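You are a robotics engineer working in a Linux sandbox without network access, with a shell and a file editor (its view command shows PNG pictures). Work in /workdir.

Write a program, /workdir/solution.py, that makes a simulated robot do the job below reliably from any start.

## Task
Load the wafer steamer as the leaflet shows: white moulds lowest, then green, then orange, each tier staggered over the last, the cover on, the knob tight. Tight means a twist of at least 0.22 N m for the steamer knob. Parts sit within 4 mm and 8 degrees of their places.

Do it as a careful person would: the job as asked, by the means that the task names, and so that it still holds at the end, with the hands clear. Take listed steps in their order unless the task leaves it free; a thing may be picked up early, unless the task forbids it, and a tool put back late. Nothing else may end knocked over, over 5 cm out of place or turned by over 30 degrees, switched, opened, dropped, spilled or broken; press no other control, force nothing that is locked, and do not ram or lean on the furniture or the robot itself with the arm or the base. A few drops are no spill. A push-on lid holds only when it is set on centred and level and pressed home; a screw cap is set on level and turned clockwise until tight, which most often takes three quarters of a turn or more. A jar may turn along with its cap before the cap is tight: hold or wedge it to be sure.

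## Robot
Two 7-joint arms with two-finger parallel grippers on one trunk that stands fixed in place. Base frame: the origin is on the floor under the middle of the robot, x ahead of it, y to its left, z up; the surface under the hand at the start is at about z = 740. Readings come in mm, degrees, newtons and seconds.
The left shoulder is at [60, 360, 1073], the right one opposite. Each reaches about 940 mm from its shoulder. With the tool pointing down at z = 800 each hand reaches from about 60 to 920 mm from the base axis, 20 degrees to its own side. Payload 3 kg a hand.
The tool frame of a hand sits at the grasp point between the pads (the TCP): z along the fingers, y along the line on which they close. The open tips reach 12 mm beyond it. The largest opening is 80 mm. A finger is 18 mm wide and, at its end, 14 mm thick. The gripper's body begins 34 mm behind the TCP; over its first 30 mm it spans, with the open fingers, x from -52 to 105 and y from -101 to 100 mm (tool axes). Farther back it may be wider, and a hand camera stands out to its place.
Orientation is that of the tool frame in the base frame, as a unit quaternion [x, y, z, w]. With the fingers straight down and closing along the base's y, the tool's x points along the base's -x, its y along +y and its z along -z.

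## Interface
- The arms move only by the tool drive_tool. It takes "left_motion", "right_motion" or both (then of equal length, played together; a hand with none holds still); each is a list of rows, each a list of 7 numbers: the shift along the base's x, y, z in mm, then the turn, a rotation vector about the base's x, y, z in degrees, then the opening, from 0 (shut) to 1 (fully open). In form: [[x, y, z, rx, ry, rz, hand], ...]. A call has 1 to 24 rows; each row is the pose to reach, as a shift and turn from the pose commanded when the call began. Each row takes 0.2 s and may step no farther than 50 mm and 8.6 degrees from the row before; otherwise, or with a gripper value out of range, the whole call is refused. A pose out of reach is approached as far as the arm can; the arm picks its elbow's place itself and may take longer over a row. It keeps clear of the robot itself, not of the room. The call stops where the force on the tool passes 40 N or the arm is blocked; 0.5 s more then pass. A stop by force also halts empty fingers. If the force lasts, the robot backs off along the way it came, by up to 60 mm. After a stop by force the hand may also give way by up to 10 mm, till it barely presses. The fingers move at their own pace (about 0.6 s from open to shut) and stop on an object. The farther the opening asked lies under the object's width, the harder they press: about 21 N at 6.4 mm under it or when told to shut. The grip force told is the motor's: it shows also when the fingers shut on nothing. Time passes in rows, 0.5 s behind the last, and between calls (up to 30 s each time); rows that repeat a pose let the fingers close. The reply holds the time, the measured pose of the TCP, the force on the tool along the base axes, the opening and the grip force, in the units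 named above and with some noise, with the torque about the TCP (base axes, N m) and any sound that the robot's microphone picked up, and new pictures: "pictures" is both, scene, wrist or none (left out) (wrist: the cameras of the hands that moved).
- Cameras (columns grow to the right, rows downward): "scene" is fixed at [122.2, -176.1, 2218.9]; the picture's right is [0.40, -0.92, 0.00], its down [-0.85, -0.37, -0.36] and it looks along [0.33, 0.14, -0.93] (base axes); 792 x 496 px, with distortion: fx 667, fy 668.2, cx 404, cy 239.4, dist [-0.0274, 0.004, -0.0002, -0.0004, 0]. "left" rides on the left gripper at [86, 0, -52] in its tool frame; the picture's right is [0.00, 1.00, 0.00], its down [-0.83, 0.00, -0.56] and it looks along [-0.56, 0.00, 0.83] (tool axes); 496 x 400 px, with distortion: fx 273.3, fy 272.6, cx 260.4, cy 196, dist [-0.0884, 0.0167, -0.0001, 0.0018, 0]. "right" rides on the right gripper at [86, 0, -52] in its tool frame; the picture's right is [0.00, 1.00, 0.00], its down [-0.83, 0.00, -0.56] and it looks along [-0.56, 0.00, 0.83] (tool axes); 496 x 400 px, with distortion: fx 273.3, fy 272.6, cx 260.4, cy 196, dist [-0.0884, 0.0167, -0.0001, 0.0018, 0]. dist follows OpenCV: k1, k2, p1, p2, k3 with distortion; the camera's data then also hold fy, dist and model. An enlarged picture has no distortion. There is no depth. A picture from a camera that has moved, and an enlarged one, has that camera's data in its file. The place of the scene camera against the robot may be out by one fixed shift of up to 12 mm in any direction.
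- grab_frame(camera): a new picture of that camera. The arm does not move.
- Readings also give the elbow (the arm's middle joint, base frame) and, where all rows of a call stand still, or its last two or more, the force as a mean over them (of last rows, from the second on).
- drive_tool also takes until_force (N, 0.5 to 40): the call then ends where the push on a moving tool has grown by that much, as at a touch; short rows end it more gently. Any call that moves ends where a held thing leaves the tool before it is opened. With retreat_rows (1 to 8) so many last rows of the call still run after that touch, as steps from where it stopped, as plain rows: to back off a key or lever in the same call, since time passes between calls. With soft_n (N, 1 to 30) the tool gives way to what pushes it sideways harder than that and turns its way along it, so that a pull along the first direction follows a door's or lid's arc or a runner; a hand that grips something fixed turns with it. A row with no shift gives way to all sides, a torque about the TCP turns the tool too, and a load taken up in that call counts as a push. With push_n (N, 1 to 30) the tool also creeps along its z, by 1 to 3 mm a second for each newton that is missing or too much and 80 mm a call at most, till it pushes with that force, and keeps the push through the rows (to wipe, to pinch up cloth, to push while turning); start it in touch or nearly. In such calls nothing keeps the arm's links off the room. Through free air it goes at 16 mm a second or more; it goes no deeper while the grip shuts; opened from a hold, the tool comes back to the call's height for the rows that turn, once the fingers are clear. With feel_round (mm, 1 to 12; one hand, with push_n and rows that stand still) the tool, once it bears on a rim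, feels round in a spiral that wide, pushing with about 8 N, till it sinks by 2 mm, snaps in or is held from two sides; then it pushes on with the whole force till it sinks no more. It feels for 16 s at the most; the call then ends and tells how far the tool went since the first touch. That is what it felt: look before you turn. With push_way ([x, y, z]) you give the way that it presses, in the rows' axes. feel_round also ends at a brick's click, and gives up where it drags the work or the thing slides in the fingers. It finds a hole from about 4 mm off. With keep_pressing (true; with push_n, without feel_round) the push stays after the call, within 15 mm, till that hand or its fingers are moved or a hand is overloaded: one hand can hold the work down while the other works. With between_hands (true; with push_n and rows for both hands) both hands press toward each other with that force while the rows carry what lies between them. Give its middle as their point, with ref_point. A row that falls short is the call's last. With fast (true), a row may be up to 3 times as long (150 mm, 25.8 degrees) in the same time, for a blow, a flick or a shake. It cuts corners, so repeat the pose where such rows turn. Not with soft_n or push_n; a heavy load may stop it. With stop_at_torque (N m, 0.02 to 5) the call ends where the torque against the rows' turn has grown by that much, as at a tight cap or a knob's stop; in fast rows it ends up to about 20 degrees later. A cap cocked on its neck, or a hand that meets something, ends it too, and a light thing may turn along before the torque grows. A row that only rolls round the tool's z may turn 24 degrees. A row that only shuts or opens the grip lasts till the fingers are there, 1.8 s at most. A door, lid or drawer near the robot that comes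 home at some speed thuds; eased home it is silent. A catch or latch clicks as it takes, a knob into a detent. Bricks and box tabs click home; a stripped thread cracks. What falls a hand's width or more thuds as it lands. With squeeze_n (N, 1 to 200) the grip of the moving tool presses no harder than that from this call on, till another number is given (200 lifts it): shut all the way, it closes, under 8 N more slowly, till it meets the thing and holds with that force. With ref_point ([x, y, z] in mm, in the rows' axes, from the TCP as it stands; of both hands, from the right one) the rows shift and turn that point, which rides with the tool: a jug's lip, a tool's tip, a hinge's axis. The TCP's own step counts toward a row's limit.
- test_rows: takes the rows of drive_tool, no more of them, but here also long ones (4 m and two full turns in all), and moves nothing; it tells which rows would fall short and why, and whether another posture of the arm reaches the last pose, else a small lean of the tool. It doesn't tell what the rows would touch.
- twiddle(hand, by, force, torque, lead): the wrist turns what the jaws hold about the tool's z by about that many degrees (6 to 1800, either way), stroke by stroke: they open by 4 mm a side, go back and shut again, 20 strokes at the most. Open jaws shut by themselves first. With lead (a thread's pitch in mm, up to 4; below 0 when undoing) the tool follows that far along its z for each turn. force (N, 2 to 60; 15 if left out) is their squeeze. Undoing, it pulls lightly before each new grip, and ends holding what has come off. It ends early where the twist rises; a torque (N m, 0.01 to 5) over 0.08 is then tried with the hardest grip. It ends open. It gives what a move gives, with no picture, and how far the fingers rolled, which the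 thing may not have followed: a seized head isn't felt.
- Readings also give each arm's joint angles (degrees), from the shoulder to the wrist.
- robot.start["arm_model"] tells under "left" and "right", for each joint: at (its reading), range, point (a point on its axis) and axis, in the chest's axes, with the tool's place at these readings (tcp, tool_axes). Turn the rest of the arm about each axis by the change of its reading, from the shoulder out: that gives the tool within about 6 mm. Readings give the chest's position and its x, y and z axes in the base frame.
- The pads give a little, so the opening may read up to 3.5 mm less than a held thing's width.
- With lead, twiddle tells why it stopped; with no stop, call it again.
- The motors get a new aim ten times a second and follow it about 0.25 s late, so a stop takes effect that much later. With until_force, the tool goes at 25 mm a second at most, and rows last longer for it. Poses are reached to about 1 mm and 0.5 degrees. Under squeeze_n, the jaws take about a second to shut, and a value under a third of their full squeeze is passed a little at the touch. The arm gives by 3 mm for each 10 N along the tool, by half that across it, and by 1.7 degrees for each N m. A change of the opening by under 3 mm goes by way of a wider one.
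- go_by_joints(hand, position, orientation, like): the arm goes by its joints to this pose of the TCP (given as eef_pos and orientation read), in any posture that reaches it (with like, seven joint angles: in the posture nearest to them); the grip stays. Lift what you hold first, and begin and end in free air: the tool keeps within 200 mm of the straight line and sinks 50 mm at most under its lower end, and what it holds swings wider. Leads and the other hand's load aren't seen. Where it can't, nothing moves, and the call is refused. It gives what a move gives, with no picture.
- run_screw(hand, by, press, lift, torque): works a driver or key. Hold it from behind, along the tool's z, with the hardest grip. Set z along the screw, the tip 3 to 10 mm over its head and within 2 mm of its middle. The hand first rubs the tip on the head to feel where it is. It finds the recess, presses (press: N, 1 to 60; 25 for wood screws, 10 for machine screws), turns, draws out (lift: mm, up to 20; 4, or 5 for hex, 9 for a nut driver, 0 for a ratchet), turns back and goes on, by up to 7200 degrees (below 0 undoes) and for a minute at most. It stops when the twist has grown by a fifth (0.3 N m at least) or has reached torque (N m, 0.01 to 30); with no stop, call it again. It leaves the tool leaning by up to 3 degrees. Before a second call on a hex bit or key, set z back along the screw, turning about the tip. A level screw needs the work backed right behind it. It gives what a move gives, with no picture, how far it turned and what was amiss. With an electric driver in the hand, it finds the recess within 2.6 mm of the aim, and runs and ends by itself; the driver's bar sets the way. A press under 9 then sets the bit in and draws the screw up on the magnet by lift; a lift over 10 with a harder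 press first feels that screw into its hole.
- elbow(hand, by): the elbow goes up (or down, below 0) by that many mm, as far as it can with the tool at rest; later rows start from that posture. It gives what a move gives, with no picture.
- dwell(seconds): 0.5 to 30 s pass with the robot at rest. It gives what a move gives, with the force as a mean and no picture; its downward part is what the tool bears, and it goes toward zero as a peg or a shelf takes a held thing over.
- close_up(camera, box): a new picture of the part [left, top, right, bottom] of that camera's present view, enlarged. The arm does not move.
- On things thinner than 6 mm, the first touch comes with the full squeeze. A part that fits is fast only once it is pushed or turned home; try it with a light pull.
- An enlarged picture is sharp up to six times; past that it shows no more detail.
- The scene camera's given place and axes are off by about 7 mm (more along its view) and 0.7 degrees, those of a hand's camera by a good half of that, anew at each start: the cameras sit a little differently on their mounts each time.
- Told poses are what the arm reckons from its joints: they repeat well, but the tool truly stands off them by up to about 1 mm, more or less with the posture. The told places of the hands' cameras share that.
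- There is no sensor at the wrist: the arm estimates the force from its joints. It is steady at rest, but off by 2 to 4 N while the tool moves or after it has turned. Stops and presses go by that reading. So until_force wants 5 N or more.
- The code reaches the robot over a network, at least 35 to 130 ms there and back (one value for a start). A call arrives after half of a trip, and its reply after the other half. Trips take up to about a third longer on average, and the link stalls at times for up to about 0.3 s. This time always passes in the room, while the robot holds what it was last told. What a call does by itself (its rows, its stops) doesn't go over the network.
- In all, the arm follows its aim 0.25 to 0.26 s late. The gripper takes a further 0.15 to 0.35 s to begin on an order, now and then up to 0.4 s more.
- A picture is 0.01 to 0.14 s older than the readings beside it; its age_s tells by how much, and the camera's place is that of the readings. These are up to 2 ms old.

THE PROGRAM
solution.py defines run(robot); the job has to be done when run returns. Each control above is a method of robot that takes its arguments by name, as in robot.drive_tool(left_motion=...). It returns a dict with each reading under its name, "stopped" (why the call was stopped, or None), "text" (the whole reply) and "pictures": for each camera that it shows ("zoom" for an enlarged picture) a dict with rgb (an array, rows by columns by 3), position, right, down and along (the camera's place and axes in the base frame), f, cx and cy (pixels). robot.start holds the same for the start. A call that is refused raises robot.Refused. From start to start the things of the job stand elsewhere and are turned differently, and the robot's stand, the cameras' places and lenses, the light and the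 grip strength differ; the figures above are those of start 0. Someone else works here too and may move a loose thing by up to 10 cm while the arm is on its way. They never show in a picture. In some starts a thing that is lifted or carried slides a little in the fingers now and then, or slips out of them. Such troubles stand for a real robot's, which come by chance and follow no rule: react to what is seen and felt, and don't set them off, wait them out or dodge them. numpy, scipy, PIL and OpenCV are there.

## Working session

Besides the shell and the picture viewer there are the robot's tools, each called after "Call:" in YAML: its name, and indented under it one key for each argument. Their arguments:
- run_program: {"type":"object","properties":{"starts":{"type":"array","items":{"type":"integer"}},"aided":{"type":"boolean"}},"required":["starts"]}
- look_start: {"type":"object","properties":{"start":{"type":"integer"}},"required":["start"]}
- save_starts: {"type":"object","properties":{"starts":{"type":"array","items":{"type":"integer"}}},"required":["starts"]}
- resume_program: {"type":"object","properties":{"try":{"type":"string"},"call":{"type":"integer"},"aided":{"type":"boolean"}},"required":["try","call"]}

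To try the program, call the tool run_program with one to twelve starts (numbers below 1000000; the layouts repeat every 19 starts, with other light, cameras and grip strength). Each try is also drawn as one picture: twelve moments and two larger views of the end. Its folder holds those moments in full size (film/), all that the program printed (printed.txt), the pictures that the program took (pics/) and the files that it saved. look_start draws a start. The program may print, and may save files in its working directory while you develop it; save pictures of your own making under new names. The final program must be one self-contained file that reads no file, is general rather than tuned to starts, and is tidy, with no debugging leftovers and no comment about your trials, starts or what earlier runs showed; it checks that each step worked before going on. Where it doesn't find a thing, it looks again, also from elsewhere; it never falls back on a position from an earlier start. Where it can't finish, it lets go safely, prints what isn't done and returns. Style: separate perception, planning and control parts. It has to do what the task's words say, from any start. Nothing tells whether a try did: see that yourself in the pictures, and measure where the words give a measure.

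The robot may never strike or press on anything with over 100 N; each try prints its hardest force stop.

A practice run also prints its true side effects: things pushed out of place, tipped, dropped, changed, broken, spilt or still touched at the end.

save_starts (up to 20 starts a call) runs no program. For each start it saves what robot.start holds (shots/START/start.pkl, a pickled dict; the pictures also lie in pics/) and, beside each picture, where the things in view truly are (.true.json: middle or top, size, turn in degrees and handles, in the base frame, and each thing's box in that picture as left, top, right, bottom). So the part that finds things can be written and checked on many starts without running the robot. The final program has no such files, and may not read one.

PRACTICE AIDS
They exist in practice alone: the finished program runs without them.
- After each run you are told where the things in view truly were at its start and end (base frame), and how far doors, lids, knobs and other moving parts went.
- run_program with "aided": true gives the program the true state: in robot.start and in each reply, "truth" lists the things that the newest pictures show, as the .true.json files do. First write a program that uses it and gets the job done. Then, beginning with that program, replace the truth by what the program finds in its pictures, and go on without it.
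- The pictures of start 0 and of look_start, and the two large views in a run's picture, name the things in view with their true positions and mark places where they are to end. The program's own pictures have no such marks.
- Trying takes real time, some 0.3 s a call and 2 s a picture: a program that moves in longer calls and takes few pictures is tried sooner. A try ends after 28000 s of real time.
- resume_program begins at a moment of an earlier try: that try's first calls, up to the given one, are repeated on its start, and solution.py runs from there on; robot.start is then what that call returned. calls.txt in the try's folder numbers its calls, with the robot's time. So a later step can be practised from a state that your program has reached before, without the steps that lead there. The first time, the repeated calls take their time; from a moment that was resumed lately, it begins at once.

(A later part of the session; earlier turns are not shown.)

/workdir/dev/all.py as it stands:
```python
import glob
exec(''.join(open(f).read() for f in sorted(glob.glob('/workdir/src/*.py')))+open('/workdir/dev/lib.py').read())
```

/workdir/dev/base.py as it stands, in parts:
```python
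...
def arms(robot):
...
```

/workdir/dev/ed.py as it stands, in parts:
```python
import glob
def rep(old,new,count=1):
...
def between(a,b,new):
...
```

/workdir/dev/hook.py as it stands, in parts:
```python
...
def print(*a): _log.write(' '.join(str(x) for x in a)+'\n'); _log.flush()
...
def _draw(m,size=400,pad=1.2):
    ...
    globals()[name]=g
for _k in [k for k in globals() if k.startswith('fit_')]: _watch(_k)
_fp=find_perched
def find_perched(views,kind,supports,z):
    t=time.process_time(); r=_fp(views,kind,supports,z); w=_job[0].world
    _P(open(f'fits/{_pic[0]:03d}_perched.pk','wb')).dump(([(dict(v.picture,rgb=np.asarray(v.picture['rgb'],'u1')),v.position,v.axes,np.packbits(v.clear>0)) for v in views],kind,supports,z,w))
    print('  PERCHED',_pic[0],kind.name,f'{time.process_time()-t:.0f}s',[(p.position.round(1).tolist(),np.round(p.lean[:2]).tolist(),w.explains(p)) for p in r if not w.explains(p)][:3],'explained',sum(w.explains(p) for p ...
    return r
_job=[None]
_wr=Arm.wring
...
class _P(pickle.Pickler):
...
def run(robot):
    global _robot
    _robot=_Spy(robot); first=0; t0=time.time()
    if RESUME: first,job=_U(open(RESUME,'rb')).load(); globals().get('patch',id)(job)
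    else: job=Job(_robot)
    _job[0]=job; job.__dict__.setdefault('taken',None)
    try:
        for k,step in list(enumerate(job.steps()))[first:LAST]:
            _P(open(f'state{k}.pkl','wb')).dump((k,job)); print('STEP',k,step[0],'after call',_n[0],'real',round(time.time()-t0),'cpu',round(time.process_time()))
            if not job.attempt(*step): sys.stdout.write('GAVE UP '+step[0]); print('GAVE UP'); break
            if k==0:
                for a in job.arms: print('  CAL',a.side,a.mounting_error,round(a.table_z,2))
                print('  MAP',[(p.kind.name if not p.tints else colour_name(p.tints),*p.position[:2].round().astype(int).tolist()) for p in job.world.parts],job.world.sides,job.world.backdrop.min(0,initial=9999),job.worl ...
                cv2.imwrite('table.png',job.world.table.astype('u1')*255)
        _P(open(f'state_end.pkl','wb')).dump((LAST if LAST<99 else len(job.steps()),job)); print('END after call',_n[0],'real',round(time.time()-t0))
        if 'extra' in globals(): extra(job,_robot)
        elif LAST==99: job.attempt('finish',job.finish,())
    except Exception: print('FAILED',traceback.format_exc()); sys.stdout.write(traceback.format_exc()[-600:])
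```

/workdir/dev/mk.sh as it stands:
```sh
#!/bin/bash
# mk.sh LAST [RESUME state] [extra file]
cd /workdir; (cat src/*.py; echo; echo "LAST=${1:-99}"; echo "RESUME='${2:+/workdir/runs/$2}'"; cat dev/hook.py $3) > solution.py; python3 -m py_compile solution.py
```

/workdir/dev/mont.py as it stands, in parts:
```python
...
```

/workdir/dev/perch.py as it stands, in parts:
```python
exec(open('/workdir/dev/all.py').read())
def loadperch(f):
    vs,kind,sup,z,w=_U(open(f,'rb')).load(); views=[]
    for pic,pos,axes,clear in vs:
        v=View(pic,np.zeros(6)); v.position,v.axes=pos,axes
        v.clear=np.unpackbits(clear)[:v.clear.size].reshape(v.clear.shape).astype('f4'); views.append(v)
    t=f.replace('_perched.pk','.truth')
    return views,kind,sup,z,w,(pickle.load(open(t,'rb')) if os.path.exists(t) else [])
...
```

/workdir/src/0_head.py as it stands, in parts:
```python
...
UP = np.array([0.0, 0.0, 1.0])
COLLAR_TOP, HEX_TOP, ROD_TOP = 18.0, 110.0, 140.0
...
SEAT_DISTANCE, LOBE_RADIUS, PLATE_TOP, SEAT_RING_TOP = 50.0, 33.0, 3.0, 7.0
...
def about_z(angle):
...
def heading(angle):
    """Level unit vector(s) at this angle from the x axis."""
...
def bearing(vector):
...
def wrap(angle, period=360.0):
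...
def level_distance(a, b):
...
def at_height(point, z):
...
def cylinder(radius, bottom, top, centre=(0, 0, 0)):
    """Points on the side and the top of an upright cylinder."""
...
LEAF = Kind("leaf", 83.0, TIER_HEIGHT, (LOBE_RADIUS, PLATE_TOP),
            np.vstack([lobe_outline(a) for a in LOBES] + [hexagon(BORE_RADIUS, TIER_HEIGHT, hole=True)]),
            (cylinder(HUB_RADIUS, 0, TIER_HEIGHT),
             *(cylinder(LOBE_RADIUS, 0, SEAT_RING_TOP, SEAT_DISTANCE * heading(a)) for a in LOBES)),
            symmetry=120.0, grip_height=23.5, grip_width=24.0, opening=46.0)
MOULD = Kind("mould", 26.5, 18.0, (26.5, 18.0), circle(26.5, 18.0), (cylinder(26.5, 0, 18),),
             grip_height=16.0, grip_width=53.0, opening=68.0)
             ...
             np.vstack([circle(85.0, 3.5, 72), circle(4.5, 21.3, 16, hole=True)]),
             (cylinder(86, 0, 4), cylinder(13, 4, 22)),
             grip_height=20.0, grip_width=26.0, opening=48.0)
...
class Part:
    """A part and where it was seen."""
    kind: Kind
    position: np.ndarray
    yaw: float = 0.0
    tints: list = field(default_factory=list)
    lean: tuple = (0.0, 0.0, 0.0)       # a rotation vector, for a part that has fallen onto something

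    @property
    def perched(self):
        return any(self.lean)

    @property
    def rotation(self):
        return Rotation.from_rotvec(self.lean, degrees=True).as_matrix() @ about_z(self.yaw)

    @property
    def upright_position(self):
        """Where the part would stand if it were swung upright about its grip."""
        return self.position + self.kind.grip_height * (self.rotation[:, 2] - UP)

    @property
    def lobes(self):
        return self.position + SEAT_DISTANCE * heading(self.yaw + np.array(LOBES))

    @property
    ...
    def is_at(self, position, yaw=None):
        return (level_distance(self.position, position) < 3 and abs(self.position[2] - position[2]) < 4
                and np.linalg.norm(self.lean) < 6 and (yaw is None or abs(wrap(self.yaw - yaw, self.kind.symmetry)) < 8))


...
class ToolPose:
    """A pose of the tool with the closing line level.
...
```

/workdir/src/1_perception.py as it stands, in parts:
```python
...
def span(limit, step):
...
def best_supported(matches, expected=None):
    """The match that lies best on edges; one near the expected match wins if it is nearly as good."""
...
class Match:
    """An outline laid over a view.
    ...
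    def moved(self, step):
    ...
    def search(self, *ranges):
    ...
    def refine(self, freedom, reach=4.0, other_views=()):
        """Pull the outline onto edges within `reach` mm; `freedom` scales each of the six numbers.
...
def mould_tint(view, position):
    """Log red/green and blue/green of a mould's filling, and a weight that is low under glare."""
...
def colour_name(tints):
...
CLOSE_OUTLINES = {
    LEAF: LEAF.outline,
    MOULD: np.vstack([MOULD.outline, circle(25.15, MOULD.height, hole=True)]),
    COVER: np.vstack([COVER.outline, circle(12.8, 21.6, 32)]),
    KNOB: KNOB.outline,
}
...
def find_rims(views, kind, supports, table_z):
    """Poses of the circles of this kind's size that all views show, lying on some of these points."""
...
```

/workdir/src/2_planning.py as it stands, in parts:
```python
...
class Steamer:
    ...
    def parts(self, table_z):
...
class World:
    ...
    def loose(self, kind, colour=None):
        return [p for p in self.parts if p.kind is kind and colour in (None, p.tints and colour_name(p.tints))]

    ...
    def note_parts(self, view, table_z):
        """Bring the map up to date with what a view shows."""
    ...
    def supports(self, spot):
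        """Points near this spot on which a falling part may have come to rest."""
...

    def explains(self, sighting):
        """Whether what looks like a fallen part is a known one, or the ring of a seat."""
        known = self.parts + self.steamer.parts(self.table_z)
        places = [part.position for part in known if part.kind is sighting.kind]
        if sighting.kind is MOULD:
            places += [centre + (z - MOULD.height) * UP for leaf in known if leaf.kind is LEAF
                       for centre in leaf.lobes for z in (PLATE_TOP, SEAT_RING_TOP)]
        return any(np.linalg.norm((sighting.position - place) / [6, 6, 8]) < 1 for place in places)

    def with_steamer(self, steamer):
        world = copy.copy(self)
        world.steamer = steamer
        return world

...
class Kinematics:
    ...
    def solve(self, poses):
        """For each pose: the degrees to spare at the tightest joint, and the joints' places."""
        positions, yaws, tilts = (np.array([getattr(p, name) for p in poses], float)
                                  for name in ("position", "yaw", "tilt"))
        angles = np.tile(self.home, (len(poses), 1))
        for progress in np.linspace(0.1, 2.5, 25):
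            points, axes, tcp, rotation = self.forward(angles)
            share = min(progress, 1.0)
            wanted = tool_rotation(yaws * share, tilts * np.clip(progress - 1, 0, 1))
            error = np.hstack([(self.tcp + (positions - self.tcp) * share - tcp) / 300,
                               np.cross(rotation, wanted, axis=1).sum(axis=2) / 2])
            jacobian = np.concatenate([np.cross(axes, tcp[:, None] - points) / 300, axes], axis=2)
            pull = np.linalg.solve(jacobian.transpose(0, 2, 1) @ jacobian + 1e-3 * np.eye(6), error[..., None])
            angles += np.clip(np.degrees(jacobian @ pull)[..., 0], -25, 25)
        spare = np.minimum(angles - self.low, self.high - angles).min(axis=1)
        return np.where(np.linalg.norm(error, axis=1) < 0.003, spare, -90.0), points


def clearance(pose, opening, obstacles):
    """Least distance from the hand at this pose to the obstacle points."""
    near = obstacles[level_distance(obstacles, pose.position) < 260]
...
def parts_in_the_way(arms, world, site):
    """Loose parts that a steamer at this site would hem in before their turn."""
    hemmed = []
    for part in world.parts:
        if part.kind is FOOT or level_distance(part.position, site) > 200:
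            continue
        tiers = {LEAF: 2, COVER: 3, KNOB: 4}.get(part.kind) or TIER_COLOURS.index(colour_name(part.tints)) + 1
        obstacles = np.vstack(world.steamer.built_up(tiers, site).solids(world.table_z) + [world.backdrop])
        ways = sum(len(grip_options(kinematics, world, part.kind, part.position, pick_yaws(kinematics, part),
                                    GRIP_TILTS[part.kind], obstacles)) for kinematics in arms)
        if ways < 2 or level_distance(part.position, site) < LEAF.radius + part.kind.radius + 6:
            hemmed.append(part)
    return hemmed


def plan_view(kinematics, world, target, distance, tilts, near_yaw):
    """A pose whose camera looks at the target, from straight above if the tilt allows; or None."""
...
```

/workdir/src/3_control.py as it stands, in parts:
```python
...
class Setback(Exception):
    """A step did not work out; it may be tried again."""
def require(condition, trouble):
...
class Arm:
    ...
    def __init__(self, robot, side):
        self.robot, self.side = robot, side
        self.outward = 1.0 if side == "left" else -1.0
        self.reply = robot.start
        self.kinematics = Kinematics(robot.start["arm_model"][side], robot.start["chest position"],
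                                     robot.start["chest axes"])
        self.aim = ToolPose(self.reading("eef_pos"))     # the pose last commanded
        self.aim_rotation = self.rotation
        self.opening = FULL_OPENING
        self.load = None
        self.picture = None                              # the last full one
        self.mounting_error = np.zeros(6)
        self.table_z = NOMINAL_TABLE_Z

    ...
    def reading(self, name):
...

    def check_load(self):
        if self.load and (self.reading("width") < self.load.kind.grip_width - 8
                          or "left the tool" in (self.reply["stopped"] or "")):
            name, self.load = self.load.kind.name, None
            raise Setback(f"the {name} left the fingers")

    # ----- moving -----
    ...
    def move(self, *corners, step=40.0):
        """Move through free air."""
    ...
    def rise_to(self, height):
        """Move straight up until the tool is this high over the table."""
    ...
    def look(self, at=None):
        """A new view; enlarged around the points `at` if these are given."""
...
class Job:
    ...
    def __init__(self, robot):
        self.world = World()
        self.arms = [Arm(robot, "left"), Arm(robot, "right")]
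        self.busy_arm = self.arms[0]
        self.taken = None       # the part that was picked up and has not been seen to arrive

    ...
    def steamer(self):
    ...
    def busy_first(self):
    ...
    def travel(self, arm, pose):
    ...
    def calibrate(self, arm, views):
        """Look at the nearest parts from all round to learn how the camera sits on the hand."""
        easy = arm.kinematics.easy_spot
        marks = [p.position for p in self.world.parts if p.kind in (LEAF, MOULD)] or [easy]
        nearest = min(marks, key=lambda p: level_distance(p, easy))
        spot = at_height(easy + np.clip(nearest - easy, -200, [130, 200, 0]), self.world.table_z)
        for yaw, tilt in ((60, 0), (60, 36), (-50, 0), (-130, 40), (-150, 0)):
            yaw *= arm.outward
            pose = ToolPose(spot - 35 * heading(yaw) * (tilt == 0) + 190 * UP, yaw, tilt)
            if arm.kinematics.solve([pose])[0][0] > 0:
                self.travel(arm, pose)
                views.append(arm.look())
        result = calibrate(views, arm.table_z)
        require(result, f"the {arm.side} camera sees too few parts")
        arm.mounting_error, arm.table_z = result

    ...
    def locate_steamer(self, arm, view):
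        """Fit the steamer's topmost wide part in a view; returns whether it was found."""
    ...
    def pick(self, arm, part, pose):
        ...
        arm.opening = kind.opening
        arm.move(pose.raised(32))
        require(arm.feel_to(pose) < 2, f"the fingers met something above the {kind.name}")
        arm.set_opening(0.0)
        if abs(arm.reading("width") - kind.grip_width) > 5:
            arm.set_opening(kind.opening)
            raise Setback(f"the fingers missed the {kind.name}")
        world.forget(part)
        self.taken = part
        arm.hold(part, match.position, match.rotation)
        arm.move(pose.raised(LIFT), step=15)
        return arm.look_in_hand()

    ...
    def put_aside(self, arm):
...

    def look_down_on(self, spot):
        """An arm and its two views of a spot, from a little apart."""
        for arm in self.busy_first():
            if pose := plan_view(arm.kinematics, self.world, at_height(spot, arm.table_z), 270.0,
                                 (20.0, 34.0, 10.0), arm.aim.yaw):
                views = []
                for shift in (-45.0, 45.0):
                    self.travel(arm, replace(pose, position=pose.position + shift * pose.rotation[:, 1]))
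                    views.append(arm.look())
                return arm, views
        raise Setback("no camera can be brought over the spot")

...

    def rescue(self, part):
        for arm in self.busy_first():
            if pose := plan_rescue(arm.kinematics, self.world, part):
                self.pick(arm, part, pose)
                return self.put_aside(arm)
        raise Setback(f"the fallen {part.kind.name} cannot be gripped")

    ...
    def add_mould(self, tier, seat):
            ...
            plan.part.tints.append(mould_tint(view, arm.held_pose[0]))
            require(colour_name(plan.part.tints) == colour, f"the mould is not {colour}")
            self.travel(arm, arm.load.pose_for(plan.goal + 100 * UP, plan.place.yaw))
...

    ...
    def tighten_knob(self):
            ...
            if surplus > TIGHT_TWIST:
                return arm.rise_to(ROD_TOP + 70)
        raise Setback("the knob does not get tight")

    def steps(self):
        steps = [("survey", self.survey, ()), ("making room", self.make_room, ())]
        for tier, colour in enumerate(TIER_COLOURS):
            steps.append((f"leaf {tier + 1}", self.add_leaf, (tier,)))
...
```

```bash
cd /workdir && cat > /tmp/ed1.py <<'EOF'
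import sys; sys.path.insert(0,'/workdir/dev')
from ed import *
rep("(cylinder(86, 0, 4), cylinder(13, 4, 22)),","(cylinder(86, 0, 4), cylinder(55, 4, 7), cylinder(13, 7, 22)),")
between("def find_perched(",None,'''def perched_part(kind, match):
    lean = Rotation.from_matrix(match.rotation @ about_z(-match.yaw)).as_rotvec(degrees=True)
    tints = [mould_tint(match.view, match.position + MOULD.height * (match.rotation[:, 2] - UP))]
    return Part(kind, match.position, match.yaw, tints if kind is MOULD else [], tuple(lean))


def find_perched(views, kind, supports, table_z):
    """What may be parts of this kind that lie on some of these points; the clearest first."""
    turn = 1 if kind.symmetry else 0
    middle = np.array([SEAT_DISTANCE if kind is LEAF else 0.0, 0.0, kind.disc[1]])
    matches = []
    for centre, rotation in find_rims(views, kind, supports, table_z) if len(supports) else ():
        match = Match(views[0], kind.outline, centre - rotation @ middle, rotation, False, rotation, middle)
        match = match.search(0, 0, 0, span(6 * turn, 3), span(6 * turn, 3), span(180 * turn, 2))
        matches.append(match.refine([3, 3, 5, 8, 8, 5 * turn], 2.0, views[1:]))
    return [perched_part(kind, m) for m in sorted(matches, key=lambda m: -m.support) if m.convincing]


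def fit_perched(views, part):
    """The whole pose of a fallen part, from enlarged views of it."""
    kind, turn = part.kind, 1 if part.kind.symmetry else 0
    best = Match(views[0], CLOSE_OUTLINES[kind], part.position, part.rotation, False, pivot=kind.disc[1] * UP)
    random = np.random.default_rng(0)
    for spread in (1.0, 0.7, 0.4):
        starts = [best.moved(step) for step in spread * random.normal(0, [1, 1, 4, 8, 8, 4 * turn], (40, 6))]
        best = best_supported([best] + [s.refine([3, 3, 5, 8, 8, 5 * turn], 2 * spread, views[1:]) for s in starts])
    return best


''')
between("    def explains(self, sighting):","    def with_steamer",'''    def explains(self, sighting, slack):
        """Whether what looks like a fallen part lies within `slack` of a known one."""
        return any(part.kind is sighting.kind and np.linalg.norm(part.top - sighting.top) < slack
                   for part in self.parts + self.steamer.parts(self.table_z))

''')
rep('''    @property
    def upright_position(self):''','''    @property
    def colour(self):
        return colour_name(self.tints) if self.tints else None

    @property
    def top(self):
        return self.position + self.kind.height * self.rotation[:, 2]

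    @property
    def upright_position(self):''')
rep("colour in (None, p.tints and colour_name(p.tints))","colour in (None, p.colour)")
rep("TIER_COLOURS.index(colour_name(part.tints)) + 1","TIER_COLOURS.index(part.colour) + 1")
rep("require(colour_name(plan.part.tints) == colour,","require(plan.part.colour == colour,")
rep('''        return (level_distance(self.position, position) < 3 and abs(self.position[2] - position[2]) < 4
                and np.linalg.norm(self.lean) < 6 and (yaw is None or abs(wrap(self.yaw - yaw, self.kind.symmetry)) < 8))''',
'''        turn = 0.0 if yaw is None else wrap(self.yaw - yaw, self.kind.symmetry)
        return (level_distance(self.position, position) < 3 and abs(self.position[2] - position[2]) < 3
                and np.linalg.norm(self.lean) < 4 and abs(turn) < 8)''')
rep('''        self.load = None
        self.picture = None ''','''        self.load = None
        self.last_loaded_at = None
        self.picture = None ''')
rep('''    def check_load(self):
        if self.load and (self.reading("width") < self.load.kind.grip_width - 8
                          or "left the tool" in (self.reply["stopped"] or "")):
''','''    def check_load(self):
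        if not self.load:
            return
        self.last_loaded_at = self.pose.position
        if self.reading("width") < self.load.kind.grip_width - 8 or "left the tool" in (self.reply["stopped"] or ""):
''')
rep('''        self.busy_arm = self.arms[0]
        self.taken = None       # the part that was picked up and has not been seen to arrive''',
'''        self.busy_arm = self.carrier = self.arms[0]
        self.taken = None       # the part that the carrier picked up, until it is seen to have arrived''')
rep("        self.taken = part\n","        self.taken, self.carrier = part, arm\n")
between("    def look_down_on(self, spot):","    def rescue(self",'''    def look_down_on(self, spot, at=None):
        """An arm and its two views of a spot, from a little apart; enlarged around the points `at`, if given."""
        for arm in self.busy_first():
            aside = 45 * heading(bearing(spot - arm.kinematics.shoulder) + 90)
            poses = [plan_view(arm.kinematics, self.world, at_height(target, arm.table_z), 270.0,
                               (26.0, 20.0, 34.0, 10.0), arm.aim.yaw) for target in (spot - aside, spot + aside)]
            if all(poses):
                views = []
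                for pose in sorted(poses, key=lambda p: level_distance(p.position, arm.aim.position)):
                    self.travel(arm, pose)
                    views.append(arm.look(at))
                return arm, views
        raise Setback("no camera can be brought over the spot")

    def identify_fallen(self, lost, sightings):
        """Take a closer look at what may be the lost part; returns it if it lies on something, else None."""
        sightings = [s for s in sightings if s.colour == lost.colour and not self.world.explains(s, 11.0)]
        for _ in range(4):
            if not sightings:
                break
            rough = sightings[0]
            sightings = [s for s in sightings if level_distance(s.top, rough.top) > 10]
            arm, views = self.look_down_on(rough.top, np.vstack(rough.solids))
            match = fit_perched(views, rough)
            fallen = replace(perched_part(lost.kind, match), tints=lost.tints)
            if (match.support > 0.65 and not self.world.explains(fallen, 6.0)
                    and (match.lean > 5 or match.position[2] > arm.table_z + 2)):
                return fallen
        return None

    def retrieve(self, goal=None, goal_yaw=None):
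        """See that a part that was lost on its way stands on the table; returns True if it is at its goal instead."""
        part, world = self.taken, self.world
        if part is None:
            return False
        count, stop = len(world.loose(part.kind, part.colour)), self.carrier.last_loaded_at
        way_back = (part.position - stop) * min(1.0, 60.0 / (level_distance(part.position, stop) + 1.0))
        for spot in (stop + way_back, self.steamer.centre, part.position):
            arm, views = self.look_down_on(spot)
            if level_distance(spot, self.steamer.centre) < 150:
                self.locate_steamer(arm, views[0])
            if fallen := self.identify_fallen(part, find_perched(views, part.kind, world.supports(spot), arm.table_z)):
                if goal is not None and fallen.is_at(goal, goal_yaw):
                    return True
                self.rescue(fallen)
                break
            for view in views:
                world.note_parts(view, arm.table_z)
            if len(world.loose(part.kind, part.colour)) > count:
                break
        self.taken = None
        return False

''')
rep('''        arm.rise_to(ROD_TOP + 70)
        if arm.load:
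            self.put_aside(arm)''','''        arm.rise_to(ROD_TOP + 70)
        if not arm.kinematics.reaches(arm.aim):
            easy = ToolPose(at_height(arm.kinematics.easy_spot, arm.aim.position[2]), 0.0, arm.aim.tilt)
            arm.move(between(arm.aim, easy, 0.25))
        if arm.load:
            self.put_aside(arm)''')
rep("if arm.kinematics.solve([pose])[0][0] > 0:","if arm.kinematics.reaches(pose):")
rep('''0.003, spare, -90.0), points
''','''0.003, spare, -90.0), points

    def reaches(self, pose):
        return self.solve([pose])[0][0] > 0
''')
EOF
python3 /tmp/ed1.py && python3 - <<'EOF'
s=open('/workdir/dev/hook.py').read()
s=s.replace("if k.startswith('fit_')]","if k.startswith('fit_') and k!='fit_perched']")
i=s.index("    print('  PERCHED'"); j=s.index("_job=[None]")
s=s[:i]+'''    print('  PERCHED',_pic[0],kind.name,f'{time.process_time()-t:.0f}s',[(p.colour,p.position.round().tolist(),np.round(p.lean[:2]).tolist()) for p in r if not w.explains(p,11)][:3],'explained',sum(w.explains(p,11) for p in r))
    return r
_fq=fit_perched
def fit_perched(views,part):
    t=time.process_time(); m=_fq(views,part)
    _P(open(f'fits/{_pic[0]:03d}_fallen.pk','wb')).dump(([(dict(v.picture,rgb=np.asarray(v.picture['rgb'],'u1')),v.position,v.axes,np.packbits(v.clear>0)) for v in views],part,None,None,None))
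    cv2.imwrite(f'fits/{_pic[0]:03d}_fallen.jpg',np.hstack([_draw(replace(m,view=v)) for v in views]))
    print('  FALLEN',_pic[0],f'{time.process_time()-t:.0f}s',part.position,'->',m.position,f'lean {m.lean:.1f} sup {m.support:.2f} vis {m.visible:.2f}'); return m
'''+s[j:]
s=s.replace("job.__dict__.setdefault('taken',None)","job.__dict__.setdefault('taken',None); job.__dict__.setdefault('carrier',job.busy_arm)")
open('/workdir/dev/hook.py','w').write(s)
s=open('/workdir/dev/perch.py').read()
s=s.replace("f.replace('_perched.pk','.truth')","f.replace('_perched.pk','.truth').replace('_fallen.pk','.truth')")
open('/workdir/dev/perch.py','w').write(s)
EOF
head -c 600 /tmp/x.py; grep -E "STEP|MAP" runs/019_start4/log.txt | cut -c1-400 | head -8
```

```text
SEED=1; DROPS=[(MOULD,COVER,45,45),(MOULD,MOULD,15,45),(MOULD,MOULD,32,45),(MOULD,LEAF,38,50),(MOULD,FOOT,62,70),(KNOB,MOULD,20,45),(LEAF,LEAF,100,50),(MOULD,COVER,25,45)]
def extra(job,robot):
    """practice only: let parts fall onto others, then retrieve them"""
    w=job.world; rng=np.random.default_rng(int(os.environ.get('SEED',SEED)))
    for kind,onto,off,height in DROPS:
        try:
            targets=[w.steamer.centre] if onto is FOOT else [p.position for p in w.loose(onto)]
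            target=targets[rng.integers(len(targets))]
            spot=at_height(target+off*heading(rng.unifSTEP 0 survey after call 0 real 0 cpu 0
  MAP [('orange', 546, -381), ('white', 477, -214), ('orange', 662, -373), ('white', 568, -197), ('orange', 655, -280), ('green', 766, -308), ('cover', 736, -78), ('foot', 664, 107), ('green', 573, -63), ('white', 539, 37), ('green', 495, -96), ('knob', 498, 175), ('leaf', 538, 330), ('leaf', 551, 535), ('leaf', 754, 323)] (np.float64(-538.0), np.float64(734.0)) [ 878.   -128.    739.38] [1338.1  
STEP 1 making room after call 38 real 162 cpu 34
STEP 2 leaf 1 after call 43 real 186 cpu 37
STEP 3 white mould 1 after call 62 real 234 cpu 40
STEP 4 white mould 2 after call 80 real 274 cpu 43
STEP 5 white mould 3 after call 98 real 316 cpu 46
STEP 6 leaf 2 after call 117 real 363 cpu 48
```

```bash
cd /workdir && (echo "SEED=2; DROPS=[(KNOB,MOULD,20,45),(LEAF,LEAF,100,50),(MOULD,COVER,25,45),(MOULD,MOULD,36,45),(KNOB,LEAF,50,45),(COVER,MOULD,60,45),(LEAF,MOULD,50,45),(MOULD,FOOT,45,50),(MOULD,FOOT,55,50),(LEAF,COVER,60,45)]"; cat dev/e5.py) > /tmp/x.py && dev/mk.sh 4 019_start4/state3.pkl /tmp/x.py
```

```text
(no output)
```

Call:
resume_program:
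  try: "019_start4"
  call: 62
  aided: true

```text
start 4: the program ran to its end; ended at 897 s after 348 calls; force stops 1, the hardest at 45 N; side effects: none; picture: runs/022_start4/film.png
truly, at the start (base frame, mm): steamer foot middle [666.0, 103.0, 810.0], turned -94.0 degrees; steamer leaf middle [538.0, 318.0, 756.0], turned 1.0 degrees; white sago mould middle [538.0, 38.0, 749.0], turned 63.0 degrees; white sago mould middle [567.0, -196.0, 749.0], turned -104.0 degrees; white sago mould middle [476.0, -213.0, 749.0], turned 73.0 degrees; steamer leaf middle [742.0, 317.0, 756.0], turned -56.0 degrees; green sago mould middle [494.0, -95.0, 749.0], turned -96.0 degrees; green sago mould middle [572.0, -62.0, 749.0], turned -167.0 degrees; green sago mould middle [766.0, -307.0, 749.0], turned -164.0 degrees; steamer leaf middle [562.0, 541.0, 756.0], turned 117.0 degrees; orange sago mould middle [545.0, -380.0, 749.0], turned -142.0 degrees; orange sago mould middle [655.0, -279.0, 749.0], turned 30.0 degrees; orange sago mould middle [662.0, -373.0, 749.0], turned -62.0 degrees; drip cover middle [735.0, -77.0, 751.0], turned -87.0 degrees; steamer knob middle [498.0, 175.0, 750.0], turned 11.0 degrees
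truly, at the end (base frame, mm): steamer foot middle [575.0, 101.0, 810.0], turned -95.0 degrees; steamer leaf middle [560.0, 312.0, 756.0], turned -9.0 degrees; white sago mould middle [625.0, 96.0, 770.0], turned 62.0 degrees; white sago mould middle [573.0, -204.0, 749.0], turned 47.0 degrees; white sago mould middle [473.0, -215.0, 749.0], turned 73.0 degrees; steamer leaf middle [568.0, 91.0, 774.0], turned -36.0 degrees; green sago mould middle [494.0, -96.0, 749.0], turned -96.0 degrees; green sago mould middle [870.0, 102.0, 766.0], turned -166.0 degrees; green sago mould middle [520.0, 60.0, 774.0], turned -85.0 degrees; steamer leaf middle [751.0, 406.0, 756.0], turned 120.0 degrees; orange sago mould middle [545.0, -380.0, 749.0], turned -142.0 degrees; orange sago mould middle [655.0, -279.0, 749.0], turned 30.0 degrees; orange sago mould middle [662.0, -373.0, 749.0], turned -62.0 degrees; drip cover middle [801.0, -220.0, 751.0], turned 164.0 degrees; steamer knob middle [558.0, 272.0, 753.0], turned 70.0 degrees
```

```bash
cd /workdir; grep -vE "^  (#|HOLD)" runs/022_start4/log.txt | cut -c1-210; grep -E "passed|40 N|blocked" runs/022_start4/log.txt | cut -c1-300
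```

```text
STEP 3 white mould 1 after call 0 real 0 cpu 0
  FIT 1 fit_standing [538.61  37.08 738.02] yaw 0.0 lean [0. 0.] sup 1.00 vis 1.00
  FIT 2 fit_close [537.57  37.58 783.48] yaw -0.0 lean [-0.16 -0.14] sup 0.90 vis 1.00
  FIT 3 fit_level [666.99 102.65 756.02] yaw -4.3 lean [0. 0.] sup 0.88 vis 0.91
  FIT 4 fit_close [717.75  98.83 860.7 ] yaw 0.0 lean [-0.14 -0.26] sup 0.89 vis 1.00
  FIT 5 fit_standing [718.1   99.49 759.66] yaw 0.0 lean [-0.32  0.18] sup 0.78 vis 1.00
END after call 18 real 33
DROP knob onto mould 20 [566.55 -43.59 739.38] call 18
  FIT 6 fit_standing [497.97 173.43 740.75] yaw 10.9 lean [0. 0.] sup 1.00 vis 1.00
  FIT 7 fit_close [498.78 172.55 786.68] yaw 10.9 lean [0.04 0.11] sup 0.94 vis 1.00
  FIT 9 fit_level [667.4  102.76 758.75] yaw -4.5 lean [0. 0.] sup 0.89 vis 0.85
  PERCHED 9 knob 14s [(None, [566.0, -43.0, 759.0], [1.0, 0.0]), (None, [655.0, 151.0, 761.0], [-42.0, 24.0]), (None, [692.0, 73.0, 747.0], [-34.0, 34.0])] explained 0
  FALLEN 11 1s [566.49 -42.69 758.87] -> [566.3  -42.58 758.59] lean 0.6 sup 0.99 vis 1.00
  FIT 12 fit_standing [566.34 -42.99 758.59] yaw -109.9 lean [ 0.28 -0.53] sup 0.99 vis 1.00
  FIT 13 fit_close [567.5  -45.62 804.91] yaw -110.1 lean [-0.36  1.5 ] sup 0.86 vis 1.00
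RESULT True [8, 2, 1, 1]
DROP leaf onto leaf 100 [621.63 384.84 739.38] call 52
  FIT 14 fit_standing [550.71 535.43 738.02] yaw 27.0 lean [0. 0.] sup 0.99 vis 1.00
  FIT 15 fit_close [549.69 535.   784.17] yaw 27.1 lean [-0.02 -0.14] sup 0.95 vis 0.73
  PERCHED 17 leaf 32s [(None, [622.0, 385.0, 744.0], [-2.0, 3.0]), (None, [622.0, 385.0, 744.0], [-2.0, 3.0]), (None, [622.0, 385.0, 744.0], [-2.0, 3.0])] explained 2
  FALLEN 19 1s [621.81 385.12 743.72] -> [621.99 385.43 744.57] lean 3.7 sup 0.99 vis 1.00
  FIT 20 fit_standing [622.12 385.46 744.57] yaw -92.8 lean [3.04 2.1 ] sup 0.94 vis 0.90
  FIT 21 fit_close [621.86 384.6  789.22] yaw -90.4 lean [3.37 1.79] sup 0.88 vis 0.79
RESULT True [8, 2, 1, 1]
DROP mould onto cover 25 [ 732.5  -103.24  739.38] call 84
  FIT 22 fit_standing [ 766.55 -307.81  740.75] yaw 0.0 lean [0. 0.] sup 1.00 vis 1.00
  FIT 23 fit_close [ 765.3  -307.73  786.22] yaw -0.0 lean [-0.13 -0.01] sup 0.92 vis 1.00
  PERCHED 25 mould 5s [('green', [731.0, -115.0, 745.0], [5.0, 10.0]), ('green', [734.0, -113.0, 745.0], [13.0, -2.0]), ('orange', [663.0, -274.0, 753.0], [-1.0, -7.0])] explained 22
  FALLEN 27 1s [ 730.59 -114.89  745.4 ] -> [ 733.61 -115.93  748.99] lean 2.3 sup 0.91 vis 1.00
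  FIT 28 fit_standing [ 732.37 -117.    748.97] yaw 0.5 lean [-0.77 -2.19] sup 0.70 vis 1.00
  FIT 29 fit_close [ 733.49 -116.26  793.91] yaw 0.5 lean [-0.48 -2.84] sup 0.93 vis 1.00
RESULT True [8, 2, 1, 1]
DROP mould onto mould 36 [ 615.89 -206.73  739.38] call 118
  FIT 30 fit_standing [ 567.55 -196.6   740.75] yaw 0.0 lean [0. 0.] sup 1.00 vis 1.00
  FIT 31 fit_close [ 566.58 -197.07  786.55] yaw 0.0 lean [-0.08 -0.21] sup 0.86 vis 1.00
  PERCHED 33 mould 7s [('green', [491.0, -93.0, 760.0], [27.0, 30.0]), ('green', [490.0, -89.0, 759.0], [39.0, 32.0]), ('green', [506.0, -99.0, 770.0], [22.0, -12.0])] explained 42
  FALLEN 35 1s [ 482.51 -208.64  757.64] -> [ 477.07 -213.53  741.67] lean 0.6 sup 0.95 vis 1.00
RESULT True [8, 2, 1, 1]
DROP knob onto leaf 50 [545.85 280.88 739.38] call 139
  FIT 36 fit_standing [ 538.34 -138.88  738.02] yaw 39.6 lean [0. 0.] sup 1.00 vis 1.00
  FIT 37 fit_close [ 537.32 -137.64  784.05] yaw 40.0 lean [ 0.15 -1.13] sup 0.89 vis 1.00
  PERCHED 39 knob 14s [(None, [547.0, 280.0, 742.0], [1.0, 3.0]), (None, [548.0, 280.0, 743.0], [-0.0, 1.0]), (None, [546.0, 281.0, 742.0], [5.0, 8.0])] explained 0
  FALLEN 41 1s [547.17 279.93 742.45] -> [548.64 280.04 741.3 ] lean 0.8 sup 0.85 vis 1.00
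retrieve: the fallen knob cannot be gripped
  PERCHED 43 knob 16s [(None, [548.0, 280.0, 741.0], [-1.0, -1.0]), (None, [548.0, 287.0, 737.0], [21.0, 0.0]), (None, [548.0, 287.0, 737.0], [21.0, -1.0])] explained 0
  FALLEN 45 1s [548.08 279.58 741.34] -> [548.49 279.92 741.25] lean 0.7 sup 0.89 vis 1.00
retrieve: the fallen knob cannot be gripped
  PERCHED 47 knob 16s [(None, [548.0, 280.0, 741.0], [1.0, -1.0]), (None, [548.0, 280.0, 742.0], [-1.0, 0.0]), (None, [546.0, 281.0, 741.0], [2.0, 4.0])] explained 0
  FALLEN 49 1s [548.09 280.09 741.36] -> [548.42 280.26 740.39] lean 0.6 sup 0.88 vis 1.00
retrieve: the fallen knob cannot be gripped
  PERCHED 51 knob 15s [(None, [547.0, 280.0, 741.0], [-0.0, 1.0]), (None, [546.0, 281.0, 741.0], [2.0, 5.0]), (None, [548.0, 287.0, 737.0], [21.0, -1.0])] explained 0
  FALLEN 53 1s [547.32 279.83 741.26] -> [548.41 280.07 741.35] lean 0.4 sup 0.88 vis 1.00
retrieve: the fallen knob cannot be gripped
  PERCHED 55 knob 14s [(None, [548.0, 279.0, 742.0], [-1.0, -0.0]), (None, [548.0, 280.0, 741.0], [1.0, -0.0]), (None, [548.0, 287.0, 737.0], [21.0, -0.0])] explained 0
  FALLEN 57 1s [547.78 279.38 741.54] -> [549.01 279.86 740.56] lean 1.9 sup 0.74 vis 1.00
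retrieve: the fallen knob cannot be gripped
  PERCHED 59 knob 13s [(None, [547.0, 280.0, 741.0], [-1.0, 2.0]), (None, [546.0, 280.0, 741.0], [1.0, 4.0]), (None, [546.0, 280.0, 741.0], [2.0, 4.0])] explained 0
  FALLEN 61 1s [547.27 279.59 741.26] -> [548.7  279.92 740.99] lean 1.3 sup 0.90 vis 1.00
retrieve: the fallen knob cannot be gripped
RESULT False [8, 2, 1, 0]
DROP cover onto mould 60 [ 513.89 -194.25  739.38] call 216
  FIT 62 fit_standing [735.51 -78.   740.75] yaw 0.0 lean [0. 0.] sup 0.89 vis 1.00
  FIT 63 fit_close [734.73 -78.61 785.64] yaw 0.1 lean [-0.21 -0.02] sup 0.73 vis 0.68
  PERCHED 65 cover 5s [(None, [502.0, -208.0, 757.0], [1.0, -2.0]), (None, [502.0, -208.0, 757.0], [1.0, -2.0]), (None, [502.0, -208.0, 757.0], [1.0, -2.0])] explained 0
  FALLEN 67 1s [ 501.52 -207.71  757.29] -> [ 501.77 -207.61  758.15] lean 2.5 sup 0.95 vis 1.00
  FIT 68 fit_standing [ 502.56 -207.47  757.86] yaw -0.1 lean [-1.37 -1.33] sup 0.83 vis 0.85
  FIT 69 fit_close [ 502.17 -209.19  803.65] yaw -0.0 lean [-1.49 -1.09] sup 0.78 vis 0.61
RESULT True [8, 2, 1, 0]
DROP leaf onto mould 50 [ 611.97 -173.97  739.38] call 249
  FIT 70 fit_standing [537.98 328.62 740.75] yaw 30.9 lean [0. 0.] sup 0.84 vis 0.87
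  FIT 71 fit_close [540.39 335.88 784.39] yaw 25.5 lean [-0.62 -1.34] sup 0.47 vis 0.81
DROP SETBACK Setback('the held leaf is not seen well')
DROP mould onto foot 45 [701.05  72.89 739.38] call 261
  FIT 72 fit_standing [571.98 -62.31 738.02] yaw 0.0 lean [0. 0.] sup 1.00 vis 1.00
  FIT 73 fit_close [573.88 -62.54 782.68] yaw -0.0 lean [-0.39  0.16] sup 0.86 vis 1.00
  FIT 75 fit_level [666.62 102.97 756.02] yaw -6.3 lean [0. 0.] sup 0.87 vis 0.86
  PERCHED 75 mould 9s [('white', [639.0, 64.0, 739.0], [7.0, -9.0]), ('white', [647.0, 156.0, 738.0], [14.0, -4.0]), ('white', [647.0, 151.0, 742.0], [9.0, -6.0])] explained 5
  FIT 77 fit_level [666.88 103.11 756.02] yaw -6.3 lean [0. 0.] sup 0.84 vis 0.88
  PERCHED 77 mould 9s [('white', [648.0, 150.0, 740.0], [4.0, -5.0]), ('white', [649.0, 149.0, 746.0], [1.0, -7.0]), ('white', [648.0, 150.0, 740.0], [4.0, -5.0])] explained 10
  PERCHED 79 mould 8s [('green', [498.0, -94.0, 748.0], [-1.0, -0.0]), ('green', [499.0, -92.0, 751.0], [11.0, -6.0]), ('green', [503.0, -98.0, 756.0], [-20.0, -19.0])] explained 25
  FALLEN 81 1s [498.05 -93.95 748.27] -> [494.08 -96.77 739.57] lean 0.3 sup 0.99 vis 1.00
  FALLEN 83 1s [ 633.37 -171.89  752.71] -> [ 641.21 -180.21  738.88] lean 1.9 sup 0.83 vis 1.00
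RESULT True [8, 2, 1, 1]
DROP mould onto foot 55 [625.33  67.08 739.38] call 299
  FIT 84 fit_standing [ 640.47 -179.42  738.02] yaw 0.0 lean [0. 0.] sup 1.00 vis 1.00
  FIT 85 fit_close [ 640.53 -179.51  784.01] yaw 0.0 lean [-0.04 -0.15] sup 0.90 vis 1.00
  FIT 87 fit_level [667.36 103.42 756.02] yaw -5.8 lean [0. 0.] sup 0.55 vis 0.82
  FIT 87 fit_level [667.58 103.54 756.02] yaw -5.6 lean [0. 0.] sup 0.54 vis 0.96
  FIT 87 fit_level [675.96 189.76 756.02] yaw -5.6 lean [0. 0.] sup 0.70 vis 0.47
  PERCHED 87 mould 7s [('white', [722.0, 102.0, 739.0], [1.0, -4.0]), ('white', [721.0, 102.0, 741.0], [4.0, -3.0]), ('green', [627.0, 66.0, 759.0], [2.0, 6.0])] explained 0
  FALLEN 89 1s [627.27  66.27 758.9 ] -> [626.75  65.39 763.29] lean 7.4 sup 0.89 vis 1.00
  FIT 90 fit_standing [619.94  73.06 763.29] yaw 0.5 lean [ 7.11 -1.99] sup 0.85 vis 1.00
retrieve: the left arm was held up: stopped in row 4 (left hand): the force on the tool passed its limit at 45 N (the readings are from after the stop); the commanded pose is now the measured one
  PERCHED 92 mould 8s [('green', [617.0, 75.0, 755.0], [-2.0, 12.0]), ('green', [617.0, 75.0, 754.0], [-3.0, 12.0]), ('green', [502.0, -93.0, 748.0], [-0.0, -7.0])] explained 6
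  FALLEN 94 1s [617.31  74.83 754.92] -> [619.61  74.83 758.12] lean 9.1 sup 0.72 vis 1.00
  FIT 95 fit_standing [615.35  71.6  758.23] yaw 1.3 lean [ 8.99 -1.74] sup 0.66 vis 1.00
  FIT 96 fit_close [618.62  73.28 808.09] yaw 1.4 lean [ 8.56 -2.45] sup 0.67 vis 1.00
RESULT True [8, 2, 1, 1]
DROP SETBACK StopIteration()
  #323 851.2 l [628.9,67.8,841.0] F[0.1,-5.6,0.7] Tz-0.16 w67.7/0.0 q[33,35,-5,104,-4,45,-18]  ['stops so far: 1, the hardest at 45 N', 'stopped in row 4 (left hand): the force on the tool passed its limit at 45 N (the readings are from after the stop); the commanded pose is now the measured one']
retrieve: the left arm was held up: stopped in row 4 (left hand): the force on the tool passed its limit at 45 N (the readings are from after the stop); the commanded pose is now the measured one
```

View /workdir/runs/022_start4/film.png

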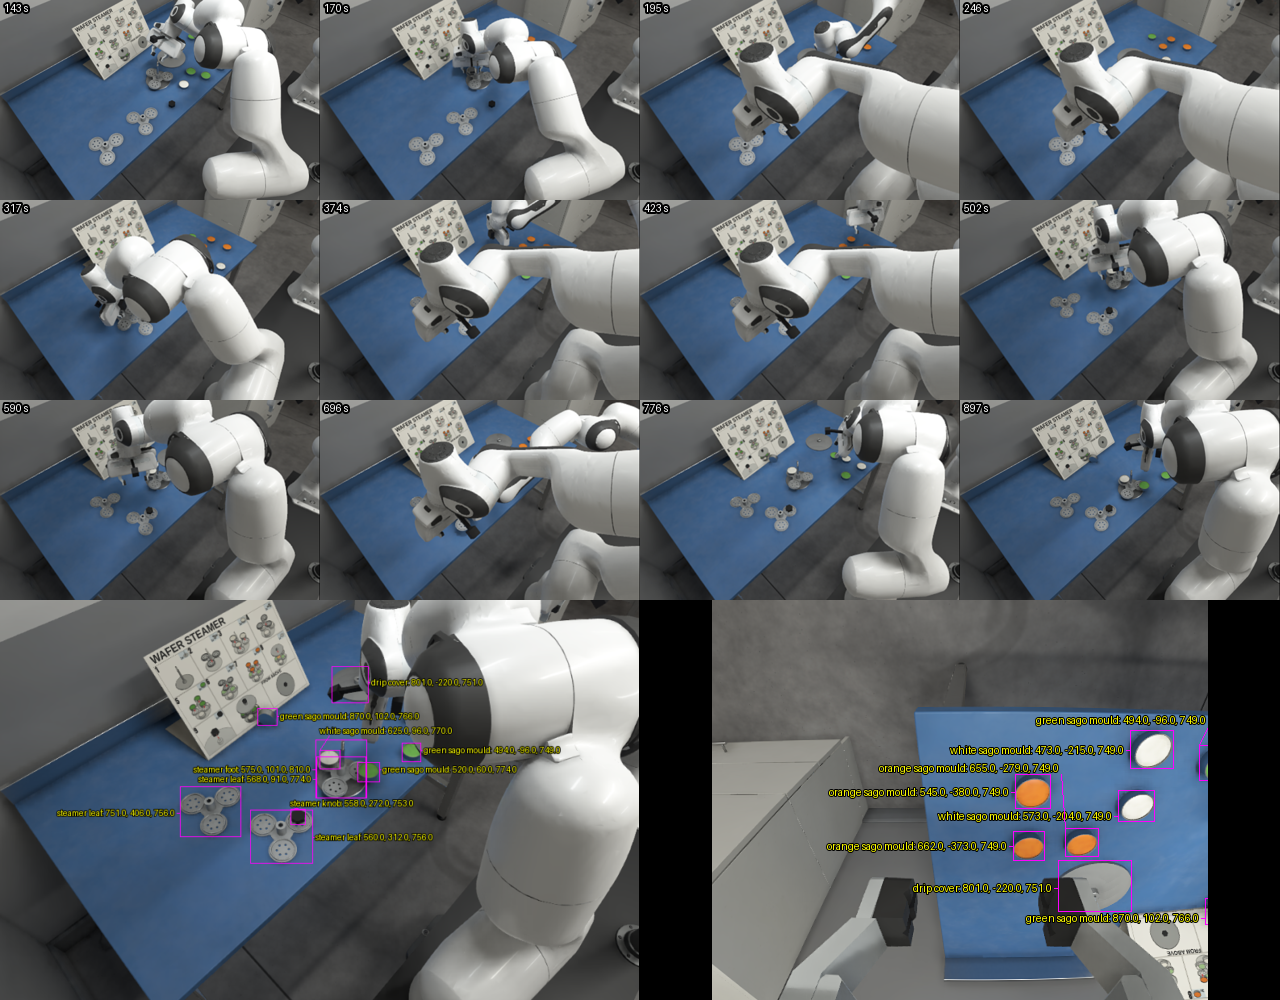

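```bash
cd /workdir/runs/022_start4/fits && python3 /workdir/dev/mont.py /tmp/m.png 4 0.8 087_level.jpg 087_level++.jpg 071_close.jpg 070_standing.jpg 090_standing.jpg 095_standing.jpg 096_close.jpg 028_standing.jpg
```

```text
(no output)
```

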